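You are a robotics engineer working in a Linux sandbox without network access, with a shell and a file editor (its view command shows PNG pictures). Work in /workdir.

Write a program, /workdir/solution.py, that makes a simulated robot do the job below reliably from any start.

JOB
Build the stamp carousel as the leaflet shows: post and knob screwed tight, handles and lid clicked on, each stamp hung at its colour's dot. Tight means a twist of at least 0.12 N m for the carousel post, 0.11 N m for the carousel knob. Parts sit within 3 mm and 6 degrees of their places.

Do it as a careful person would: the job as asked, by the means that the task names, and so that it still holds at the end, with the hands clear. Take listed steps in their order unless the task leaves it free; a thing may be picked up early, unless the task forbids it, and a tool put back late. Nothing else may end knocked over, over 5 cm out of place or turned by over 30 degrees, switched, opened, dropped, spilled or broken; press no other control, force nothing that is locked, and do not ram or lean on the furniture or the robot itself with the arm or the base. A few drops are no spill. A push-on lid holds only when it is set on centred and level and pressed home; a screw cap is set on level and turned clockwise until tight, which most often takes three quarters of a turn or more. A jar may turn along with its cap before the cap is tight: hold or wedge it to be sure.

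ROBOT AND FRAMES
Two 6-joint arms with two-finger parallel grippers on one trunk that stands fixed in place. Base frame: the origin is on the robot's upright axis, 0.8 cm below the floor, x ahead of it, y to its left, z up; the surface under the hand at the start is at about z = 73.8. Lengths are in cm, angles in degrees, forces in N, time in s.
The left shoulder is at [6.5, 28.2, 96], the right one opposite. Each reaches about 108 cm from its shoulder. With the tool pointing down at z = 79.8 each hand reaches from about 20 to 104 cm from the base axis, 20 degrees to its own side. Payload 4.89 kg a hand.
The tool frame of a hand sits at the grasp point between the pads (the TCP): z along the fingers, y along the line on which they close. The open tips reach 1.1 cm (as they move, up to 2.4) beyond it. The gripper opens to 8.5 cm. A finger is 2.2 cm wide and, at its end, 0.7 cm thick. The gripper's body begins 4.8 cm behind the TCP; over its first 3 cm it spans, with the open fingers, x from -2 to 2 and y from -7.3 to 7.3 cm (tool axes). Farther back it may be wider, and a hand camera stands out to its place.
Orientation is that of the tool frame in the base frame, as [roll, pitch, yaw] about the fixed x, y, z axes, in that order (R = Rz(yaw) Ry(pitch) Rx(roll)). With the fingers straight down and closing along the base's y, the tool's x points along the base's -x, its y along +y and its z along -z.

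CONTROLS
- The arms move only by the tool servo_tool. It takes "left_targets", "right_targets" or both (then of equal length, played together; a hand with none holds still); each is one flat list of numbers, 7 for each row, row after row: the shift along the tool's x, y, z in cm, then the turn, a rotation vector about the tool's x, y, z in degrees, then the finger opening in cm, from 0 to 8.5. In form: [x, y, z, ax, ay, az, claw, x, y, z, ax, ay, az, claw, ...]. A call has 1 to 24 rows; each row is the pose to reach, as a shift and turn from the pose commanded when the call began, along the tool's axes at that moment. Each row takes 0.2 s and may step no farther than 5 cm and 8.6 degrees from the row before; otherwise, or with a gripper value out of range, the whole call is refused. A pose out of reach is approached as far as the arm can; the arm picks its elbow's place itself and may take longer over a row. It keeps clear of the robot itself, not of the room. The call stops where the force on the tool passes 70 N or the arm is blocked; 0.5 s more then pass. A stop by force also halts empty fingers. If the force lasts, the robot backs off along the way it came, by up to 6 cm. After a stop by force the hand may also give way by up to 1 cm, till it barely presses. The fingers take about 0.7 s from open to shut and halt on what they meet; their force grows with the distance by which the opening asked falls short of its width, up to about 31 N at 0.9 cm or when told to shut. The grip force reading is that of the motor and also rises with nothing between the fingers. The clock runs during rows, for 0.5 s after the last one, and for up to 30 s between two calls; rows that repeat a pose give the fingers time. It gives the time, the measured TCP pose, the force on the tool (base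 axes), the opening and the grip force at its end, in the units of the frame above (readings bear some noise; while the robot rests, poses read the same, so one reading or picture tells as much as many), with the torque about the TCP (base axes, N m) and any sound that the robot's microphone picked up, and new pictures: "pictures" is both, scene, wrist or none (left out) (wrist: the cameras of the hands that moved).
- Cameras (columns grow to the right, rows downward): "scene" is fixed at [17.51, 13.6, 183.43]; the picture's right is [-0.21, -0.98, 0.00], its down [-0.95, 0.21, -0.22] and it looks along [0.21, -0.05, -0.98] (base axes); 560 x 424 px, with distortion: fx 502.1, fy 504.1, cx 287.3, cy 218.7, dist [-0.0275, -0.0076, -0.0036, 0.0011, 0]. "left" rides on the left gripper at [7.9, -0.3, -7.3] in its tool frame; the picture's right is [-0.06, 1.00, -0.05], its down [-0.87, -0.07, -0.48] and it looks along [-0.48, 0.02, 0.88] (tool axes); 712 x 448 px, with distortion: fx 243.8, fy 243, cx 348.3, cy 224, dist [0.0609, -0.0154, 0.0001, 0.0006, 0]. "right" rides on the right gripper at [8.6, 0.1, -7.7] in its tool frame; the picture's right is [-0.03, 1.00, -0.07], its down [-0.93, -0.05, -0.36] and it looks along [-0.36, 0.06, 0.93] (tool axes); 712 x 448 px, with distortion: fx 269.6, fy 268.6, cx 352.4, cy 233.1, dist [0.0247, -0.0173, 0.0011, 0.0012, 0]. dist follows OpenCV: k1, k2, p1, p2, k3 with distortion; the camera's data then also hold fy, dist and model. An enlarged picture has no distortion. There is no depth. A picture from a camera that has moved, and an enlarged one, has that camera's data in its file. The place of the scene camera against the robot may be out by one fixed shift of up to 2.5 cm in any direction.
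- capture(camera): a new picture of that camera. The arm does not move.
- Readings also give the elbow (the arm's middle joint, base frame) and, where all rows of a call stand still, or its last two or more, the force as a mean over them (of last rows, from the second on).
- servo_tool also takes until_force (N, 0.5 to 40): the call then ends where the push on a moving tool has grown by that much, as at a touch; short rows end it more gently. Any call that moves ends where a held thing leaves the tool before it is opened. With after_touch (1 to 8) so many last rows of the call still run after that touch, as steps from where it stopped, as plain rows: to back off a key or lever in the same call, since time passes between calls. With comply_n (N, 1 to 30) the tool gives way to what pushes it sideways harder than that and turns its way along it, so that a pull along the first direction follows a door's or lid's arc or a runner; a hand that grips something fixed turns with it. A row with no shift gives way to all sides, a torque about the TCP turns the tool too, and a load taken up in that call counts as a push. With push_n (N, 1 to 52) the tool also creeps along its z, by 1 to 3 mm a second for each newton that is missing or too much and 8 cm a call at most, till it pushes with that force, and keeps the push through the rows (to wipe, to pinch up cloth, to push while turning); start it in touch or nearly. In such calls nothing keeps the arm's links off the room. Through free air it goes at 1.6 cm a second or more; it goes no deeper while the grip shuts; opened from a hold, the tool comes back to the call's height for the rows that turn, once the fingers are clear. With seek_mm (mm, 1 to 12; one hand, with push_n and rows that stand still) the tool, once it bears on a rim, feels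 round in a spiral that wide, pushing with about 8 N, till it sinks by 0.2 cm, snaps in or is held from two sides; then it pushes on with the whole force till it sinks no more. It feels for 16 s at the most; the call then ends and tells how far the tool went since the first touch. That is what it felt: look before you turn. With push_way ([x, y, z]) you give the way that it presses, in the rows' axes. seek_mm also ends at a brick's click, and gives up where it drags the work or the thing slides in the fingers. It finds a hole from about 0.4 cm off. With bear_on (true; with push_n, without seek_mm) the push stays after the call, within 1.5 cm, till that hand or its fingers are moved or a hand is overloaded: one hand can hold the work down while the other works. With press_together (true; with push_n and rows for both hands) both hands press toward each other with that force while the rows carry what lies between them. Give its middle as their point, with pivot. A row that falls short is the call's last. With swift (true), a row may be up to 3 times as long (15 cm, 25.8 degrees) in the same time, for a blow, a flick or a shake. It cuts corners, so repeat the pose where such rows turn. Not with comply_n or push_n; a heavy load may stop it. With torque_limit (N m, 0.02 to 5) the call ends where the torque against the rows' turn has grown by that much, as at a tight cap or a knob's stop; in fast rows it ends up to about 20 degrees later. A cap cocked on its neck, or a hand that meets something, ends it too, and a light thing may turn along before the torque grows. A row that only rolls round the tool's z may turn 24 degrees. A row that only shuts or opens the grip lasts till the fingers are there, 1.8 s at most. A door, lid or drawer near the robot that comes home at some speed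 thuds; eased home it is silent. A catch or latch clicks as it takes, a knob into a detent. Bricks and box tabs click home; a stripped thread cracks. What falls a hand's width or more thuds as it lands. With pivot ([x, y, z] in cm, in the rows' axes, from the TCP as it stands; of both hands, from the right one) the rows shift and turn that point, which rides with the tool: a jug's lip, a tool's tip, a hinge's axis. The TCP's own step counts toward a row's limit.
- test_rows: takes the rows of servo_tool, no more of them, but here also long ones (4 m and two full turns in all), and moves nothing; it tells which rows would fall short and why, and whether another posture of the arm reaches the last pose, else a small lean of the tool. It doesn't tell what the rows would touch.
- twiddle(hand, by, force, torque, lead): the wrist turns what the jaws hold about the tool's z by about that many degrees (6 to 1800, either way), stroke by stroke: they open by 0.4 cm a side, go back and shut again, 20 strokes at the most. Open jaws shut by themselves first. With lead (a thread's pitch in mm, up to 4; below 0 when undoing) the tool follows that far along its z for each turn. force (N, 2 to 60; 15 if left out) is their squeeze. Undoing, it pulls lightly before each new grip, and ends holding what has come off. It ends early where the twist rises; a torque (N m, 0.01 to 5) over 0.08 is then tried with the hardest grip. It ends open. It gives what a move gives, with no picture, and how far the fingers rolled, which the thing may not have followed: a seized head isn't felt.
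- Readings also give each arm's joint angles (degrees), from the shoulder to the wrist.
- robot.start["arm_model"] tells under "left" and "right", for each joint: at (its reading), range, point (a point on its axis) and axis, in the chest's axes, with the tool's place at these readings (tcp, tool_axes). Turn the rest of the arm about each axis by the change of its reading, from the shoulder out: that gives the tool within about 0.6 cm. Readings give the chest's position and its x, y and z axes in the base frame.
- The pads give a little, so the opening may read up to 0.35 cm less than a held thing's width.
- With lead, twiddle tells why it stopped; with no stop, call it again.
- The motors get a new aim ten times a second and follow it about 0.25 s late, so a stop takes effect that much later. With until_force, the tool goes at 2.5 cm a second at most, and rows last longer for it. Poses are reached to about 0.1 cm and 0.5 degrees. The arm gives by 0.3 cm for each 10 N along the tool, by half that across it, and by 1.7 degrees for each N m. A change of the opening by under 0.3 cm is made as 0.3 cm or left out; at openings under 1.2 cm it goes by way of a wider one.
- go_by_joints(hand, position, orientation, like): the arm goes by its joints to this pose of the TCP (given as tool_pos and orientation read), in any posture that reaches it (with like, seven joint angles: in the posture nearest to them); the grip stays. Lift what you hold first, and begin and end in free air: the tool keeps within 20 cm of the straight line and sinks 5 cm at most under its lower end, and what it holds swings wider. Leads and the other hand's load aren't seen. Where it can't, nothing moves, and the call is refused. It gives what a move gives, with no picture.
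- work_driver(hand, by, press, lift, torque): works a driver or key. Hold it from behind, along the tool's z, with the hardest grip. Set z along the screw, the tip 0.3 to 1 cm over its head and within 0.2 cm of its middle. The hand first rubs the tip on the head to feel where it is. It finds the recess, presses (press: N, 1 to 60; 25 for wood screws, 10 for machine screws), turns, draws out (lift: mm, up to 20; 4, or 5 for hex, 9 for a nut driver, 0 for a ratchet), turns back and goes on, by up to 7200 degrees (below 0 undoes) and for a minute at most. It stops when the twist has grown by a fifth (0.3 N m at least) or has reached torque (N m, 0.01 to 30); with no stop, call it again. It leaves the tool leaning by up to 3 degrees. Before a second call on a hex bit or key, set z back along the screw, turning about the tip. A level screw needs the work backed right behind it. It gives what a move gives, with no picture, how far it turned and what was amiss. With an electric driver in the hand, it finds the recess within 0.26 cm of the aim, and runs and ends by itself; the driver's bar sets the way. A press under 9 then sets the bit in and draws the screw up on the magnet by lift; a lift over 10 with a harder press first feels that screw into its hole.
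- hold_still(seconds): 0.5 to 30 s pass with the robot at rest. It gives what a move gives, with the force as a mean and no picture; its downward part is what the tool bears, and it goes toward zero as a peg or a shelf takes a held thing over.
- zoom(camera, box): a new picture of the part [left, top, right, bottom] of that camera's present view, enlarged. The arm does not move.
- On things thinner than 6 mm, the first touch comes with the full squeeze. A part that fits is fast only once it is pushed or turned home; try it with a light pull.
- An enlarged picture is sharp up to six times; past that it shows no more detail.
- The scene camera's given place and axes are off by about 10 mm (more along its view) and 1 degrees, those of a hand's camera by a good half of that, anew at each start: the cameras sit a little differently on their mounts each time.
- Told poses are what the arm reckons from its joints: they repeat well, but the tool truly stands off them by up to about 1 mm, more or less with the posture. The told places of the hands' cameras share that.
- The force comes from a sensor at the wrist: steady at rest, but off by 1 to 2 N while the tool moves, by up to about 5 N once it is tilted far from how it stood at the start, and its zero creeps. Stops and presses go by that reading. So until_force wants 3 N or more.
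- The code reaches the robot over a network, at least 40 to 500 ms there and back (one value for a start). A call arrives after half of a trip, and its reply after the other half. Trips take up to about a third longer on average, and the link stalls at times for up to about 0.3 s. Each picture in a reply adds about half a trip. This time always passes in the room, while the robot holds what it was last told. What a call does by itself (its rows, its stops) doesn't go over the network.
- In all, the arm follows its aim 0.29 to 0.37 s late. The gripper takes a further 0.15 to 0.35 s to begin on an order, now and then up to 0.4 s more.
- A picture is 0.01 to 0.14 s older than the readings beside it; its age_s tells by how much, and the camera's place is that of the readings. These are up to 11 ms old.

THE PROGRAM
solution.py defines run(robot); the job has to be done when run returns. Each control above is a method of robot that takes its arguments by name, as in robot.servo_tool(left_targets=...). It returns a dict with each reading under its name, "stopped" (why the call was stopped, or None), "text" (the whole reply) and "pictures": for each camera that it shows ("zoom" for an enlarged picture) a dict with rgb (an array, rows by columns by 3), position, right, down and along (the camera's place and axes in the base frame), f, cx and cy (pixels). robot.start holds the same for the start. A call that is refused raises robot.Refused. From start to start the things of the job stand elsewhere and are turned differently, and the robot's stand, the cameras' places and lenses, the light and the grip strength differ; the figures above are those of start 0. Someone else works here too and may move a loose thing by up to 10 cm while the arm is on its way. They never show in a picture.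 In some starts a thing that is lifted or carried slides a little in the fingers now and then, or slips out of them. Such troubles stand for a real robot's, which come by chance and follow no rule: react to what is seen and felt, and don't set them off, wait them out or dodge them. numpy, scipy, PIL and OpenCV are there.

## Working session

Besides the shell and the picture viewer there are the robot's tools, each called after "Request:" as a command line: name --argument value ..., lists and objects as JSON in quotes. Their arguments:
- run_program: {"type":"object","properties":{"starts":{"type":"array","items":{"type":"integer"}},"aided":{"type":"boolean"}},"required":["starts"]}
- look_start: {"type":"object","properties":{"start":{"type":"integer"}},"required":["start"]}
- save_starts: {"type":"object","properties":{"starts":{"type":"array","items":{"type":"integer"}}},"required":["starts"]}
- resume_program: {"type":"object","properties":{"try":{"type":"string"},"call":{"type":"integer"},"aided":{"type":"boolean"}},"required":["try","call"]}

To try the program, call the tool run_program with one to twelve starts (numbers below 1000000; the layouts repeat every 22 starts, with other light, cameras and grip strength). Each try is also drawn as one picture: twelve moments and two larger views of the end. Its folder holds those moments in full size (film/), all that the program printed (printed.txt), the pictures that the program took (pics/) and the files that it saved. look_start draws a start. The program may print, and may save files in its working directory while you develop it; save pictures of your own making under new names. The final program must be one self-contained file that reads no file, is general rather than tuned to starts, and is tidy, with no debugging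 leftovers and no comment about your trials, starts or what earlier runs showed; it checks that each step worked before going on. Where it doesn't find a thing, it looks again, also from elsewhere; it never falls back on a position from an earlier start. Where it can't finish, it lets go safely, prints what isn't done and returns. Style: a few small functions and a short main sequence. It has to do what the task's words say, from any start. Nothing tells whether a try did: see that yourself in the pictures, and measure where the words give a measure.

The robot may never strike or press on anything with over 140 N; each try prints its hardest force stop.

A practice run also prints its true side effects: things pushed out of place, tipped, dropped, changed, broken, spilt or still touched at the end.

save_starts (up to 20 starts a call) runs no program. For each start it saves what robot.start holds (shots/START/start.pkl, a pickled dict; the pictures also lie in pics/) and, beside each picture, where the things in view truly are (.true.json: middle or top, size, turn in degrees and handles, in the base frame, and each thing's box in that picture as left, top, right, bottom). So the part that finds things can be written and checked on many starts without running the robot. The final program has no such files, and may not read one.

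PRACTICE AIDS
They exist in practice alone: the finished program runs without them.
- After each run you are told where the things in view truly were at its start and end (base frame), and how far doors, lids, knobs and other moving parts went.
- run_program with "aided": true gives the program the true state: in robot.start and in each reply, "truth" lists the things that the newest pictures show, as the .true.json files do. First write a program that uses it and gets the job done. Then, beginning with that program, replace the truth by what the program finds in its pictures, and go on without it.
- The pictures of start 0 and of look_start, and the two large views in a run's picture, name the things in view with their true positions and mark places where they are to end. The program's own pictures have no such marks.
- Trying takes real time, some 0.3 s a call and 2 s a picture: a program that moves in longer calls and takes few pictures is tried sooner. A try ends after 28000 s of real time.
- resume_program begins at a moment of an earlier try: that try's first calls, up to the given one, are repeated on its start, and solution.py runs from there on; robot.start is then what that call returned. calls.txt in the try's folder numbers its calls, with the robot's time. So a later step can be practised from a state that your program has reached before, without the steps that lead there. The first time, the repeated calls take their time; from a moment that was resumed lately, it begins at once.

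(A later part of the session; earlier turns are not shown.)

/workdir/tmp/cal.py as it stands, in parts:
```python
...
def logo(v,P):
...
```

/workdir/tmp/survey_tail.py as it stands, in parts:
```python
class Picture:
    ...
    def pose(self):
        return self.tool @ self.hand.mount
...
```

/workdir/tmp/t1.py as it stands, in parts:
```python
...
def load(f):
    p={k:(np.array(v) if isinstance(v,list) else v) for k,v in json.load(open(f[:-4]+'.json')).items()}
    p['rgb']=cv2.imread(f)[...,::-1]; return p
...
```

Request:
run_program --starts '[0,1,2,3,4,5,6,7,8,9,10,11]' --aided true

```text
start 0: the program ran to its end; ended at 224 s after 146 calls; force stops 0; side effects: none; picture: runs/009_start0/film.png
truly, at the start (base frame, cm): brass bearing middle [63.3, 19.3, 74.3], turned -81.0 degrees; slotted disc middle [54.0, 44.5, 75.3], turned 107.0 degrees; grey collar middle [43.0, 4.2, 74.9], turned 52.0 degrees; red stamp block middle [38.5, -23.1, 75.6], turned -99.0 degrees; orange stamp block middle [29.1, 0.7, 75.4], turned 123.0 degrees; yellow stamp block middle [39.3, -17.5, 75.6], turned 45.0 degrees; green stamp block middle [31.8, 7.8, 75.6], turned 110.0 degrees; blue stamp block middle [30.4, -14.1, 75.6], turned -116.0 degrees; purple stamp block middle [38.4, -3.6, 75.6], turned 120.0 degrees; small ink pad middle [40.5, 17.7, 75.3], turned -38.0 degrees; carousel post middle [58.3, 20.6, 80.0], turned 154.0 degrees; carousel knob middle [35.2, 2.6, 75.8], turned -39.0 degrees; stamp handle middle [67.5, -7.1, 74.9], turned -132.0 degrees; stamp handle middle [68.7, -23.4, 74.9], turned 61.0 degrees; stamp handle middle [60.4, -33.3, 75.3], turned -98.0 degrees; stamp handle middle [55.0, -9.8, 75.4], turned 14.0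 degrees
truly, at the end (base frame, cm): brass bearing middle [63.3, 19.3, 74.3], turned -81.0 degrees; slotted disc middle [54.0, 44.5, 75.3], turned 107.0 degrees; grey collar middle [43.0, 4.2, 74.9], turned 52.0 degrees; red stamp block middle [38.5, -23.1, 75.6], turned -99.0 degrees; orange stamp block middle [29.1, 0.7, 75.4], turned 123.0 degrees; yellow stamp block middle [39.3, -17.5, 75.6], turned 45.0 degrees; green stamp block middle [31.8, 7.8, 75.6], turned 110.0 degrees; blue stamp block middle [30.4, -14.1, 75.6], turned -116.0 degrees; purple stamp block middle [38.4, -3.6, 75.6], turned 120.0 degrees; small ink pad middle [40.5, 17.7, 75.3], turned -38.0 degrees; carousel post middle [58.3, 20.6, 80.0], turned 154.0 degrees; carousel knob middle [35.2, 2.6, 75.8], turned -39.0 degrees; stamp handle middle [67.5, -7.1, 74.9], turned -132.0 degrees; stamp handle middle [68.7, -23.4, 74.9], turned 61.0 degrees; stamp handle middle [60.4, -33.3, 75.3], turned -98.0 degrees; stamp handle middle [55.0, -9.8, 75.4], turned 14.0 degrees
base 7 0.9450689811917904 [51.2  4.4 75. ] 0.0
left [ 0.24  0.13  0.21  0.02  0.57 -0.31] [46.698 10.208 75.729] rms mm 0.233 max 0.639
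right [ 0.13 -0.3   0.34  0.44 -0.49 -0.17] [46.725 10.13  75.736] rms mm 0.111 max 0.270

start 1: the program ran to its end; ended at 218 s after 150 calls; force stops 0; side effects: none; picture: runs/009_start1/film.png
truly, at the start (base frame, cm): brass bearing middle [69.9, 25.7, 73.4], turned -157.0 degrees; slotted disc middle [78.9, 41.2, 73.9], turned -42.0 degrees; grey collar middle [60.1, 16.2, 73.4], turned 56.0 degrees; red stamp block middle [60.3, -36.7, 73.9], turned 35.0 degrees; orange stamp block middle [68.8, -12.8, 74.1], turned -132.0 degrees; yellow stamp block middle [68.8, -37.5, 73.5], turned 122.0 degrees; green stamp block middle [66.4, -18.7, 74.1], turned -97.0 degrees; blue stamp block middle [56.7, -7.5, 74.1], turned 105.0 degrees; purple stamp block middle [52.7, 6.0, 74.1], turned -130.0 degrees; small ink pad middle [57.8, 25.7, 73.8], turned 83.0 degrees; carousel post middle [80.2, 23.7, 78.6], turned -142.0 degrees; carousel knob middle [63.9, 4.4, 74.3], turned -62.0 degrees; stamp handle middle [85.7, -14.8, 74.0], turned 42.0 degrees; stamp handle middle [96.5, -17.6, 73.4], turned 92.0 degrees; stamp handle middle [91.6, -30.7, 73.6], turned 16.0 degrees; stamp handle middle [80.4, -8.0, 74.0], turned 8.0 degrees
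truly, at the end (base frame, cm): brass bearing middle [69.9, 25.7, 73.4], turned -157.0 degrees; slotted disc middle [78.9, 41.2, 73.9], turned -42.0 degrees; grey collar middle [60.1, 16.2, 73.4], turned 56.0 degrees; red stamp block middle [60.3, -36.7, 73.9], turned 35.0 degrees; orange stamp block middle [68.8, -12.8, 74.1], turned -132.0 degrees; yellow stamp block middle [68.8, -37.5, 73.5], turned 122.0 degrees; green stamp block middle [66.4, -18.7, 74.1], turned -97.0 degrees; blue stamp block middle [56.7, -7.5, 74.1], turned 105.0 degrees; purple stamp block middle [52.7, 6.0, 74.1], turned -130.0 degrees; small ink pad middle [57.8, 25.7, 73.8], turned 83.0 degrees; carousel post middle [80.2, 23.7, 78.6], turned -142.0 degrees; carousel knob middle [63.9, 4.4, 74.3], turned -62.0 degrees; stamp handle middle [85.7, -14.8, 74.0], turned 42.0 degrees; stamp handle middle [96.5, -17.6, 73.4], turned 92.0 degrees; stamp handle middle [91.6, -30.7, 73.6], turned 16.0 degrees; stamp handle middle [80.4, -8.0, 74.0], turned 8.0 degrees
base 9 0.9201474680271682 [74.2  6.8 75. ] 6.4287567138671875
left [-0.07 -0.16  0.53 -0.16  0.08 -0.29] [69.729 11.449 74.216] rms mm 0.217 max 0.591
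right [ 0.12  0.23 -0.34 -0.04  0.2  -0.14] [69.669 11.454 74.273] rms mm 0.175 max 0.333

start 2: the program ran to its end; ended at 199 s after 146 calls; force stops 0; side effects: none; picture: runs/009_start2/film.png
truly, at the start (base frame, cm): brass bearing middle [77.4, 23.7, 73.6], turned -47.0 degrees; slotted disc middle [96.7, 57.1, 74.1], turned -125.0 degrees; grey collar middle [88.4, 35.6, 73.6], turned 142.0 degrees; red stamp block middle [66.3, 13.6, 74.3], turned -86.0 degrees; orange stamp block middle [74.7, -24.2, 73.8], turned -9.0 degrees; yellow stamp block middle [64.9, 5.4, 74.3], turned -131.0 degrees; green stamp block middle [68.9, -21.1, 74.1], turned 66.0 degrees; blue stamp block middle [74.3, 2.3, 74.3], turned -144.0 degrees; purple stamp block middle [76.3, -4.6, 74.3], turned 88.0 degrees; small ink pad middle [81.2, 36.8, 74.0], turned 172.0 degrees; carousel post middle [91.8, 37.2, 78.8], turned -16.0 degrees; carousel knob middle [74.9, 18.8, 74.5], turned 168.0 degrees; stamp handle middle [96.1, -1.7, 73.8], turned 17.0 degrees; stamp handle middle [104.3, -5.5, 73.6], turned -138.0 degrees; stamp handle middle [88.5, -24.9, 73.6], turned 31.0 degrees; stamp handle middle [85.1, -0.7, 75.8], turned -66.0 degrees
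truly, at the end (base frame, cm): brass bearing middle [77.4, 23.7, 73.6], turned -47.0 degrees; slotted disc middle [96.7, 57.1, 74.1], turned -125.0 degrees; grey collar middle [88.4, 35.6, 73.6], turned 142.0 degrees; red stamp block middle [66.3, 13.6, 74.3], turned -86.0 degrees; orange stamp block middle [74.7, -24.2, 73.8], turned -9.0 degrees; yellow stamp block middle [64.9, 5.4, 74.3], turned -131.0 degrees; green stamp block middle [68.9, -21.1, 74.1], turned 66.0 degrees; blue stamp block middle [74.3, 2.3, 74.3], turned -144.0 degrees; purple stamp block middle [76.3, -4.6, 74.3], turned 88.0 degrees; small ink pad middle [81.2, 36.8, 74.0], turned 172.0 degrees; carousel post middle [91.8, 37.2, 78.8], turned -16.0 degrees; carousel knob middle [74.9, 18.8, 74.5], turned 168.0 degrees; stamp handle middle [96.1, -1.7, 73.8], turned 17.0 degrees; stamp handle middle [104.3, -5.5, 73.6], turned -138.0 degrees; stamp handle middle [88.5, -24.9, 73.6], turned 31.0 degrees; stamp handle middle [85.1, -0.7, 75.8], turned -66.0 degrees
base 6 0.9704274474452117 [85.4 19.4 75. ] -5.013113975524902
left [-0.45  0.02 -0.54  0.19 -0.12 -0.17] [81.933 24.18  74.535] rms mm 0.141 max 0.417
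right [ 0.94 -0.48  0.43 -0.44 -0.26  0.42] [81.864 24.144 74.401] rms mm 0.164 max 0.386

start 3: the program ran to its end; ended at 205 s after 146 calls; force stops 0; side effects: none; picture: runs/009_start3/film.png
truly, at the start (base frame, cm): brass bearing middle [80.3, 28.8, 73.7], turned 51.0 degrees; slotted disc middle [98.0, 45.7, 74.1], turned -74.0 degrees; grey collar middle [94.2, 34.9, 73.6], turned 170.0 degrees; red stamp block middle [76.8, -22.1, 74.4], turned -94.0 degrees; orange stamp block middle [71.0, -0.9, 74.4], turned -90.0 degrees; yellow stamp block middle [69.2, -7.4, 74.4], turned 121.0 degrees; green stamp block middle [69.7, -20.1, 74.4], turned 88.0 degrees; blue stamp block middle [66.0, -15.6, 74.4], turned 170.0 degrees; purple stamp block middle [64.7, 3.3, 74.4], turned -57.0 degrees; small ink pad middle [70.6, 33.3, 74.1], turned 79.0 degrees; carousel post middle [91.7, 26.0, 78.8], turned 128.0 degrees; carousel knob middle [72.4, 8.7, 74.6], turned -85.0 degrees; stamp handle middle [92.7, -6.4, 74.2], turned 92.0 degrees; stamp handle middle [105.4, -15.2, 73.6], turned -171.0 degrees; stamp handle middle [95.1, -31.2, 73.6], turned -143.0 degrees; stamp handle middle [86.9, -5.9, 74.2], turned -43.0 degrees
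truly, at the end (base frame, cm): brass bearing middle [80.3, 28.8, 73.7], turned 51.0 degrees; slotted disc middle [98.0, 45.7, 74.1], turned -74.0 degrees; grey collar middle [94.2, 34.9, 73.6], turned 170.0 degrees; red stamp block middle [76.8, -22.1, 74.4], turned -94.0 degrees; orange stamp block middle [71.0, -0.9, 74.4], turned -90.0 degrees; yellow stamp block middle [69.2, -7.4, 74.4], turned 121.0 degrees; green stamp block middle [69.7, -20.1, 74.4], turned 88.0 degrees; blue stamp block middle [66.0, -15.6, 74.4], turned 170.0 degrees; purple stamp block middle [64.7, 3.3, 74.4], turned -57.0 degrees; small ink pad middle [70.6, 33.3, 74.1], turned 79.0 degrees; carousel post middle [91.7, 26.0, 78.8], turned 128.0 degrees; carousel knob middle [72.4, 8.7, 74.6], turned -85.0 degrees; stamp handle middle [92.7, -6.4, 74.2], turned 92.0 degrees; stamp handle middle [105.4, -15.2, 73.6], turned -171.0 degrees; stamp handle middle [95.1, -31.2, 73.6], turned -143.0 degrees; stamp handle middle [86.9, -5.9, 74.2], turned -43.0 degrees
base 8 0.9648949882507701 [84.8 10.  75. ] -6.340191841125488
left [ 0.14  0.41 -0.66  0.13  0.06 -0.61] [81.996 15.456 74.582] rms mm 0.315 max 0.998
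right [ 0.04  0.17  0.72 -0.05  0.5   0.49] [81.939 15.424 74.547] rms mm 0.131 max 0.356

start 4: the program ran to its end; ended at 217 s after 146 calls; force stops 0; side effects: none; picture: runs/009_start4/film.png
truly, at the start (base frame, cm): brass bearing middle [41.1, 20.4, 74.5], turned -111.0 degrees; slotted disc middle [64.0, 42.1, 75.0], turned 105.0 degrees; grey collar middle [51.4, 24.2, 74.5], turned 12.0 degrees; red stamp block middle [42.2, -32.5, 75.0], turned 14.0 degrees; orange stamp block middle [49.5, -29.0, 75.2], turned 139.0 degrees; yellow stamp block middle [44.7, -16.5, 75.2], turned -110.0 degrees; green stamp block middle [30.3, -19.0, 75.2], turned 38.0 degrees; blue stamp block middle [36.5, -10.2, 75.2], turned -13.0 degrees; purple stamp block middle [38.3, -4.1, 75.2], turned -77.0 degrees; small ink pad middle [38.0, 27.4, 74.9], turned 114.0 degrees; carousel post middle [60.0, 22.3, 79.6], turned -48.0 degrees; carousel knob middle [39.7, 7.9, 75.4], turned -39.0 degrees; stamp handle middle [56.4, -12.7, 75.1], turned 19.0 degrees; stamp handle middle [64.8, -20.5, 74.5], turned 61.0 degrees; stamp handle middle [58.2, -35.5, 74.5], turned 57.0 degrees; stamp handle middle [49.2, -11.0, 76.7], turned -128.0 degrees
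truly, at the end (base frame, cm): brass bearing middle [41.1, 20.4, 74.5], turned -111.0 degrees; slotted disc middle [64.0, 42.1, 75.0], turned 105.0 degrees; grey collar middle [51.4, 24.2, 74.5], turned 12.0 degrees; red stamp block middle [42.2, -32.5, 75.0], turned 14.0 degrees; orange stamp block middle [49.5, -29.0, 75.2], turned 139.0 degrees; yellow stamp block middle [44.7, -16.5, 75.2], turned -110.0 degrees; green stamp block middle [30.3, -19.0, 75.2], turned 38.0 degrees; blue stamp block middle [36.5, -10.2, 75.2], turned -13.0 degrees; purple stamp block middle [38.3, -4.1, 75.2], turned -77.0 degrees; small ink pad middle [38.0, 27.4, 74.9], turned 114.0 degrees; carousel post middle [60.0, 22.3, 79.6], turned -48.0 degrees; carousel knob middle [39.7, 7.9, 75.4], turned -39.0 degrees; stamp handle middle [56.4, -12.7, 75.1], turned 19.0 degrees; stamp handle middle [64.8, -20.5, 74.5], turned 61.0 degrees; stamp handle middle [58.2, -35.5, 74.5], turned 57.0 degrees; stamp handle middle [49.2, -11.0, 76.7], turned -128.0 degrees
base 5 0.9573156318514978 [53.2  9.4 75. ] -5.194429397583008
left [-0.46  0.29 -0.04  0.06 -0.76  0.01] [49.23  13.345 75.391] rms mm 0.138 max 0.426
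right [ 0.11  0.2  -0.49 -0.16 -0.11 -0.4 ] [49.277 13.418 75.375] rms mm 0.157 max 0.518

start 5: the program ran to its end; ended at 216 s after 146 calls; force stops 0; side effects: none; picture: runs/009_start5/film.png
truly, at the start (base frame, cm): brass bearing middle [47.2, 29.3, 74.5], turned 74.0 degrees; slotted disc middle [59.4, 47.9, 75.0], turned -134.0 degrees; grey collar middle [51.7, 11.8, 74.5], turned -33.0 degrees; red stamp block middle [49.7, -6.7, 75.2], turned -9.0 degrees; orange stamp block middle [42.5, -1.7, 75.2], turned -133.0 degrees; yellow stamp block middle [53.8, -31.2, 74.7], turned 89.0 degrees; green stamp block middle [53.5, -15.8, 75.2], turned -119.0 degrees; blue stamp block middle [43.1, -10.0, 75.2], turned 84.0 degrees; purple stamp block middle [41.4, -26.9, 75.2], turned -177.0 degrees; small ink pad middle [58.3, 36.1, 74.9], turned -97.0 degrees; carousel post middle [65.8, 29.3, 79.6], turned 40.0 degrees; carousel knob middle [47.5, 8.4, 75.4], turned -133.0 degrees; stamp handle middle [73.2, -6.1, 74.9], turned -3.0 degrees; stamp handle middle [67.3, -14.9, 75.1], turned 1.0 degrees; stamp handle middle [79.3, -21.0, 74.5], turned 34.0 degrees; stamp handle middle [64.4, -8.7, 75.1], turned 29.0 degrees
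truly, at the end (base frame, cm): brass bearing middle [47.2, 29.3, 74.5], turned 74.0 degrees; slotted disc middle [59.4, 47.9, 75.0], turned -134.0 degrees; grey collar middle [51.7, 11.8, 74.5], turned -33.0 degrees; red stamp block middle [49.7, -6.7, 75.2], turned -9.0 degrees; orange stamp block middle [42.5, -1.7, 75.2], turned -133.0 degrees; yellow stamp block middle [53.8, -31.2, 74.7], turned 89.0 degrees; green stamp block middle [53.5, -15.8, 75.2], turned -119.0 degrees; blue stamp block middle [43.1, -10.0, 75.2], turned 84.0 degrees; purple stamp block middle [41.4, -26.9, 75.2], turned -177.0 degrees; small ink pad middle [58.3, 36.1, 74.9], turned -97.0 degrees; carousel post middle [65.8, 29.3, 79.6], turned 40.0 degrees; carousel knob middle [47.5, 8.4, 75.4], turned -133.0 degrees; stamp handle middle [73.2, -6.1, 74.9], turned -3.0 degrees; stamp handle middle [67.3, -14.9, 75.1], turned 1.0 degrees; stamp handle middle [79.3, -21.0, 74.5], turned 34.0 degrees; stamp handle middle [64.4, -8.7, 75.1], turned 29.0 degrees
base 13 0.9564449016957565 [61.4 12.4 75. ] 2.1211013793945312
left [ 0.28 -0.15  0.12 -0.    0.55  0.32] [56.509 17.887 75.393] rms mm 0.122 max 0.276
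right [-0.1  -0.35  0.66 -0.38  0.23  0.63] [56.451 17.869 75.348] rms mm 0.127 max 0.277

start 6: the program ran to its end; ended at 203 s after 146 calls; force stops 0; side effects: none; picture: runs/009_start6/film.png
truly, at the start (base frame, cm): brass bearing middle [34.6, 23.8, 73.2], turned 2.0 degrees; slotted disc middle [47.8, 47.0, 73.6], turned -64.0 degrees; grey collar middle [59.5, 12.3, 73.2], turned 75.0 degrees; red stamp block middle [33.2, 17.9, 73.9], turned 124.0 degrees; orange stamp block middle [31.3, -11.5, 73.9], turned 135.0 degrees; yellow stamp block middle [32.1, -19.2, 73.9], turned 35.0 degrees; green stamp block middle [28.6, -0.1, 73.7], turned -113.0 degrees; blue stamp block middle [33.1, -32.0, 73.3], turned -30.0 degrees; purple stamp block middle [33.8, 8.0, 73.9], turned -166.0 degrees; small ink pad middle [37.1, 30.1, 73.6], turned 99.0 degrees; carousel post middle [54.7, 31.3, 78.4], turned -144.0 degrees; carousel knob middle [39.3, 12.7, 74.1], turned -106.0 degrees; stamp handle middle [63.9, -10.1, 73.2], turned -27.0 degrees; stamp handle middle [65.8, -16.1, 73.2], turned 30.0 degrees; stamp handle middle [65.8, -24.5, 73.2], turned 64.0 degrees; stamp handle middle [51.0, -3.9, 73.7], turned 142.0 degrees
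truly, at the end (base frame, cm): brass bearing middle [34.6, 23.8, 73.2], turned 2.0 degrees; slotted disc middle [47.8, 47.0, 73.6], turned -64.0 degrees; grey collar middle [59.5, 12.3, 73.2], turned 75.0 degrees; red stamp block middle [33.2, 17.9, 73.9], turned 124.0 degrees; orange stamp block middle [31.3, -11.5, 73.9], turned 135.0 degrees; yellow stamp block middle [32.1, -19.2, 73.9], turned 35.0 degrees; green stamp block middle [28.6, -0.1, 73.7], turned -113.0 degrees; blue stamp block middle [33.1, -32.0, 73.3], turned -30.0 degrees; purple stamp block middle [33.8, 8.0, 73.9], turned -166.0 degrees; small ink pad middle [37.1, 30.1, 73.6], turned 99.0 degrees; carousel post middle [54.7, 31.3, 78.4], turned -144.0 degrees; carousel knob middle [39.3, 12.7, 74.1], turned -106.0 degrees; stamp handle middle [63.9, -10.1, 73.2], turned -27.0 degrees; stamp handle middle [65.8, -16.1, 73.2], turned 30.0 degrees; stamp handle middle [65.8, -24.5, 73.2], turned 64.0 degrees; stamp handle middle [51.0, -3.9, 73.7], turned 142.0 degrees
base 13 0.8979296066252588 [50.4 13.  75. ] 0.0
left [ 0.    0.58 -0.58 -0.46  0.07 -0.63] [46.05  17.424 74.026] rms mm 0.227 max 0.844
right [-0.37  0.45  0.72  0.23 -0.47  0.12] [46.005 17.247 74.073] rms mm 0.107 max 0.237

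start 7: the program ran to its end; ended at 219 s after 146 calls; force stops 0; side effects: none; picture: runs/009_start7/film.png
truly, at the start (base frame, cm): brass bearing middle [63.1, 28.4, 74.9], turned 76.0 degrees; slotted disc middle [74.3, 47.3, 75.4], turned 84.0 degrees; grey collar middle [64.5, 17.6, 74.9], turned -166.0 degrees; red stamp block middle [80.5, -28.5, 75.1], turned 1.0 degrees; orange stamp block middle [70.2, -29.5, 75.1], turned 77.0 degrees; yellow stamp block middle [57.9, -10.6, 75.6], turned -154.0 degrees; green stamp block middle [61.8, -22.6, 75.6], turned -169.0 degrees; blue stamp block middle [74.3, -13.2, 75.6], turned 49.0 degrees; purple stamp block middle [66.7, 6.5, 75.6], turned 72.0 degrees; small ink pad middle [57.9, 37.6, 75.3], turned 153.0 degrees; carousel post middle [76.9, 33.0, 80.0], turned -84.0 degrees; carousel knob middle [63.1, 11.6, 75.8], turned -92.0 degrees; stamp handle middle [84.0, 0.1, 75.5], turned 19.0 degrees; stamp handle middle [90.0, -9.8, 75.3], turned -13.0 degrees; stamp handle middle [88.6, -20.8, 75.5], turned 126.0 degrees; stamp handle middle [77.9, -0.4, 75.5], turned 10.0 degrees
truly, at the end (base frame, cm): brass bearing middle [63.1, 28.4, 74.9], turned 76.0 degrees; slotted disc middle [74.3, 47.3, 75.4], turned 84.0 degrees; grey collar middle [64.5, 17.6, 74.9], turned -166.0 degrees; red stamp block middle [80.5, -28.5, 75.1], turned 1.0 degrees; orange stamp block middle [70.2, -29.5, 75.1], turned 77.0 degrees; yellow stamp block middle [57.9, -10.6, 75.6], turned -154.0 degrees; green stamp block middle [61.8, -22.6, 75.6], turned -169.0 degrees; blue stamp block middle [74.3, -13.2, 75.6], turned 49.0 degrees; purple stamp block middle [66.7, 6.5, 75.6],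 turned 72.0 degrees; small ink pad middle [57.9, 37.6, 75.3], turned 153.0 degrees; carousel post middle [76.9, 33.0, 80.0], turned -84.0 degrees; carousel knob middle [63.1, 11.6, 75.8], turned -92.0 degrees; stamp handle middle [84.0, 0.1, 75.5], turned 19.0 degrees; stamp handle middle [90.0, -9.8, 75.3], turned -13.0 degrees; stamp handle middle [88.6, -20.8, 75.5], turned 126.0 degrees; stamp handle middle [77.9, -0.4, 75.5], turned 10.0 degrees
base 8 0.9607077606913894 [77.2 15.8 75. ] 8.130104064941406
left [-0.1  -0.41  0.42  0.65  0.25  0.66] [70.829 20.033 75.758] rms mm 0.149 max 0.359
right [ 0.22 -0.52 -0.15 -0.21 -0.13  0.93] [70.861 20.075 75.768] rms mm 0.122 max 0.327

start 8: the program ran to its end; ended at 191 s after 146 calls; force stops 0; side effects: none; picture: runs/009_start8/film.png
truly, at the start (base frame, cm): brass bearing middle [45.1, 2.6, 73.9], turned -179.0 degrees; slotted disc middle [67.1, 38.3, 74.4], turned -10.0 degrees; grey collar middle [64.3, -0.4, 73.9], turned -33.0 degrees; red stamp block middle [51.7, -30.4, 74.6], turned -88.0 degrees; orange stamp block middle [33.4, -18.3, 74.6], turned -167.0 degrees; yellow stamp block middle [39.5, -6.1, 74.6], turned 148.0 degrees; green stamp block middle [30.8, -35.5, 74.6], turned 13.0 degrees; blue stamp block middle [44.5, -21.4, 74.6], turned -73.0 degrees; purple stamp block middle [36.1, 11.5, 74.6], turned 58.0 degrees; small ink pad middle [42.4, 24.8, 74.3], turned 148.0 degrees; carousel post middle [63.2, 17.5, 79.1], turned 108.0 degrees; carousel knob middle [40.4, 3.5, 74.8], turned -44.0 degrees; stamp handle middle [65.5, -18.4, 74.1], turned 47.0 degrees; stamp handle middle [66.9, -22.5, 73.9], turned 59.0 degrees; stamp handle middle [69.7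, -35.0, 73.9], turned 167.0 degrees; stamp handle middle [59.4, -11.3, 74.5], turned -74.0 degrees
truly, at the end (base frame, cm): brass bearing middle [45.1, 2.6, 73.9], turned -179.0 degrees; slotted disc middle [67.1, 38.3, 74.4], turned -10.0 degrees; grey collar middle [64.3, -0.4, 73.9], turned -33.0 degrees; red stamp block middle [51.7, -30.4, 74.6], turned -88.0 degrees; orange stamp block middle [33.4, -18.3, 74.6], turned -167.0 degrees; yellow stamp block middle [39.5, -6.1, 74.6], turned 148.0 degrees; green stamp block middle [30.8, -35.5, 74.6], turned 13.0 degrees; blue stamp block middle [44.5, -21.4, 74.6], turned -73.0 degrees; purple stamp block middle [36.1, 11.5, 74.6], turned 58.0 degrees; small ink pad middle [42.4, 24.8, 74.3], turned 148.0 degrees; carousel post middle [63.2, 17.5, 79.1], turned 108.0 degrees; carousel knob middle [40.4, 3.5, 74.8], turned -44.0 degrees; stamp handle middle [65.5, -18.4, 74.1], turned 47.0 degrees; stamp handle middle [66.9, -22.5, 73.9], turned 59.0 degrees; stamp handle middle [69.7, -35.0, 73.9], turned 167.0 degrees; stamp handle middle [59.4, -11.3, 74.5], turned -74.0 degrees
base 6 0.8910721624256249 [55.2  3.  75. ] -3.6411852836608887
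left [-0.13  0.18  0.25  0.08 -0.32 -0.41] [51.255  8.138 74.815] rms mm 0.276 max 0.704
right [-0.21  0.28  0.67  0.76  0.02 -0.08] [51.301  8.062 74.78 ] rms mm 0.235 max 0.783

start 9: the program ran to its end; ended at 247 s after 146 calls; force stops 0; side effects: none; picture: runs/009_start9/film.png
truly, at the start (base frame, cm): brass bearing middle [79.7, 23.1, 73.3], turned -55.0 degrees; slotted disc middle [86.1, 32.5, 73.8], turned -40.0 degrees; grey collar middle [89.4, 1.3, 73.3], turned 139.0 degrees; red stamp block middle [66.0, -28.2, 74.0], turned -69.0 degrees; orange stamp block middle [71.6, -22.3, 74.0], turned 53.0 degrees; yellow stamp block middle [62.8, 4.5, 74.0], turned 81.0 degrees; green stamp block middle [76.2, -40.3, 74.0], turned -28.0 degrees; blue stamp block middle [58.2, -26.7, 74.0], turned -109.0 degrees; purple stamp block middle [62.3, -36.9, 74.0], turned -31.0 degrees; small ink pad middle [71.0, 22.2, 73.7], turned 126.0 degrees; carousel post middle [85.4, 17.3, 78.5], turned -6.0 degrees; carousel knob middle [66.8, -0.9, 74.2], turned -144.0 degrees; stamp handle middle [90.1, -20.1, 73.7], turned 24.0 degrees; stamp handle middle [88.4, -30.2, 73.9], turned 145.0 degrees; stamp handle middle [86.2, -39.9, 73.9], turned 64.0 degrees; stamp handle middle [78.5, -19.9, 75.5], turned 0.0 degrees
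truly, at the end (base frame, cm): brass bearing middle [79.7, 23.1, 73.3], turned -55.0 degrees; slotted disc middle [86.1, 32.5, 73.8], turned -40.0 degrees; grey collar middle [89.4, 1.3, 73.3], turned 139.0 degrees; red stamp block middle [66.0, -28.2, 74.0], turned -69.0 degrees; orange stamp block middle [71.6, -22.3, 74.0], turned 53.0 degrees; yellow stamp block middle [62.8, 4.5, 74.0], turned 81.0 degrees; green stamp block middle [76.2, -40.3, 74.0], turned -28.0 degrees; blue stamp block middle [58.2, -26.7, 74.0], turned -109.0 degrees; purple stamp block middle [62.3, -36.9, 74.0], turned -31.0 degrees; small ink pad middle [71.0, 22.2, 73.7], turned 126.0 degrees; carousel post middle [85.4, 17.3, 78.5], turned -6.0 degrees; carousel knob middle [66.8, -0.9, 74.2], turned -144.0 degrees; stamp handle middle [90.1, -20.1, 73.7], turned 24.0 degrees; stamp handle middle [88.4, -30.2, 73.9], turned 145.0 degrees; stamp handle middle [86.2, -39.9, 73.9], turned 64.0 degrees; stamp handle middle [78.5, -19.9, 75.5], turned 0.0 degrees
base 8 0.9063365389471358 [80.8  0.2 75. ] -3.224522590637207
left [-0.15 -0.22  0.47  0.45  0.1  -0.37] [76.305  4.696 74.182] rms mm 0.127 max 0.288
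right [ 0.73 -0.66  0.03 -0.11  0.17  0.1 ] [76.303  4.695 74.215] rms mm 0.127 max 0.373

start 10: the program ran to its end; ended at 220 s after 146 calls; force stops 0; side effects: none; picture: runs/009_start10/film.png
truly, at the start (base frame, cm): brass bearing middle [78.8, 31.8, 73.1], turned -110.0 degrees; slotted disc middle [80.5, 42.6, 73.6], turned 53.0 degrees; grey collar middle [73.0, 17.4, 73.1], turned -169.0 degrees; red stamp block middle [73.9, -39.1, 73.1], turned 167.0 degrees; orange stamp block middle [62.7, -7.0, 73.8], turned 100.0 degrees; yellow stamp block middle [70.5, -32.5, 73.8], turned 164.0 degrees; green stamp block middle [60.8, -37.1, 73.7], turned -143.0 degrees; blue stamp block middle [61.1, 3.4, 73.8], turned 8.0 degrees; purple stamp block middle [59.1, -30.0, 73.8], turned 170.0 degrees; small ink pad middle [68.4, 22.6, 73.5], turned 16.0 degrees; carousel post middle [84.7, 20.0, 78.2], turned -71.0 degrees; carousel knob middle [66.5, -1.0, 74.0], turned -79.0 degrees; stamp handle middle [86.0, -14.2, 73.7], turned -96.0 degrees; stamp handle middle [88.8, -28.5, 73.7], turned -72.0 degrees; stamp handle middle [105.5, -23.6, 73.1], turned -158.0 degrees; stamp handle middle [82.0, -18.6, 73.7], turned -47.0 degrees
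truly, at the end (base frame, cm): brass bearing middle [78.8, 31.8, 73.1], turned -110.0 degrees; slotted disc middle [80.5, 42.6, 73.6], turned 53.0 degrees; grey collar middle [73.0, 17.4, 73.1], turned -169.0 degrees; red stamp block middle [73.9, -39.1, 73.1], turned 167.0 degrees; orange stamp block middle [62.7, -7.0, 73.8], turned 100.0 degrees; yellow stamp block middle [70.5, -32.5, 73.8], turned 164.0 degrees; green stamp block middle [60.8, -37.1, 73.7], turned -143.0 degrees; blue stamp block middle [61.1, 3.4, 73.8], turned 8.0 degrees; purple stamp block middle [59.1, -30.0, 73.8], turned 170.0 degrees; small ink pad middle [68.4, 22.6, 73.5], turned 16.0 degrees; carousel post middle [84.7, 20.0, 78.2], turned -71.0 degrees; carousel knob middle [66.5, -1.0, 74.0], turned -79.0 degrees; stamp handle middle [86.0, -14.2, 73.7], turned -96.0 degrees; stamp handle middle [88.8, -28.5, 73.7], turned -72.0 degrees; stamp handle middle [105.5, -23.6, 73.1], turned -158.0 degrees; stamp handle middle [82.0, -18.6, 73.7], turned -47.0 degrees
base 7 0.9811759412029399 [77.6  4.2 75. ] 0.0
left [-0.08  0.44  0.29 -0.5  -0.1   0.16] [75.521  8.369 73.996] rms mm 0.140 max 0.289
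right [-0.12 -0.37  1.25  0.46  0.04 -0.05] [75.489  8.194 73.987] rms mm 0.144 max 0.402

start 11: the program ran to its end; ended at 198 s after 146 calls; force stops 0; side effects: none; picture: runs/009_start11/film.png
truly, at the start (base frame, cm): brass bearing middle [37.5, 24.3, 74.7], turned -153.0 degrees; slotted disc middle [52.5, 38.4, 75.2], turned 120.0 degrees; grey collar middle [39.2, 7.8, 74.7], turned -105.0 degrees; red stamp block middle [37.1, -10.3, 75.4], turned 42.0 degrees; orange stamp block middle [36.9, -28.6, 75.4], turned 73.0 degrees; yellow stamp block middle [26.5, -27.2, 75.4], turned 62.0 degrees; green stamp block middle [31.2, -14.1, 75.4], turned 169.0 degrees; blue stamp block middle [30.1, -6.2, 75.4], turned 97.0 degrees; purple stamp block middle [29.2, 8.0, 75.4], turned 123.0 degrees; small ink pad middle [39.9, 33.3, 75.1], turned -160.0 degrees; carousel post middle [53.2, 28.4, 79.8], turned 157.0 degrees; carousel knob middle [38.9, 14.1, 75.6], turned -86.0 degrees; stamp handle middle [58.0, -11.9, 74.9], turned -77.0 degrees; stamp handle middle [66.6, -17.1, 74.7], turned 55.0 degrees; stamp handle middle [61.9, -18.8, 74.7], turned 162.0 degrees; stamp handle middle [48.2, -5.6, 75.2], turned 17.0 degrees
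truly, at the end (base frame, cm): brass bearing middle [37.5, 24.3, 74.7], turned -153.0 degrees; slotted disc middle [52.5, 38.4, 75.2], turned 120.0 degrees; grey collar middle [39.2, 7.8, 74.7], turned -105.0 degrees; red stamp block middle [37.1, -10.3, 75.4], turned 42.0 degrees; orange stamp block middle [36.9, -28.6, 75.4], turned 73.0 degrees; yellow stamp block middle [26.5, -27.2, 75.4], turned 62.0 degrees; green stamp block middle [31.2, -14.1, 75.4], turned 169.0 degrees; blue stamp block middle [30.1, -6.2, 75.4], turned 97.0 degrees; purple stamp block middle [29.2, 8.0, 75.4], turned 123.0 degrees; small ink pad middle [39.9, 33.3, 75.1], turned -160.0 degrees; carousel post middle [53.2, 28.4, 79.8], turned 157.0 degrees; carousel knob middle [38.9, 14.1, 75.6], turned -86.0 degrees; stamp handle middle [58.0, -11.9, 74.9], turned -77.0 degrees; stamp handle middle [66.6, -17.1, 74.7], turned 55.0 degrees; stamp handle middle [61.9, -18.8, 74.7], turned 162.0 degrees; stamp handle middle [48.2, -5.6, 75.2], turned 17.0 degrees
base 5 0.9568340750158932 [49.6 10.2 75. ] 0.0
left [ 0.2  -1.09 -0.01  0.23  0.05 -0.06] [43.715 15.289 75.564] rms mm 0.206 max 0.504
right [ 0.36 -0.25 -1.43 -0.13 -0.02  0.76] [43.657 15.219 75.495] rms mm 0.212 max 0.732
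```

```bash
cd /workdir
python3 - <<'E'
import pickle,numpy as np,cv2,sys
sys.path.insert(0,'src')
from a_geometry import *
T=[]
for i in range(12):
    d=pickle.load(open(f'runs/009_start{i}/survey.pkl','rb'))
    p=d['leaf'][1]
    if i==0: ref=p['rgb']; sift=cv2.SIFT_create(); k0,d0=sift.detectAndCompute(ref,None)
    k,de=sift.detectAndCompute(p['rgb'],None)
    m=[a for a,b in cv2.BFMatcher().knnMatch(de,d0,k=2) if a.distance<.7*b.distance]
    H,_=cv2.findHomography(np.float32([k[a.queryIdx].pt for a in m]),np.float32([k0[a.trainIdx].pt for a in m]),cv2.RANSAC,2)
    w=cv2.warpPerspective(p['rgb'],H,(712,448))[::-1,::-1][150:440,90:600].astype(float); T.append(np.clip(w*200/np.percentile(w,80,axis=(0,1)),0,255).astype(np.uint8))
cv2.imwrite('tmp/a.png',np.vstack([np.hstack(T[k:k+3]) for k in range(0,12,3)])[...,::-1])
E
```

```text
(no output)
```

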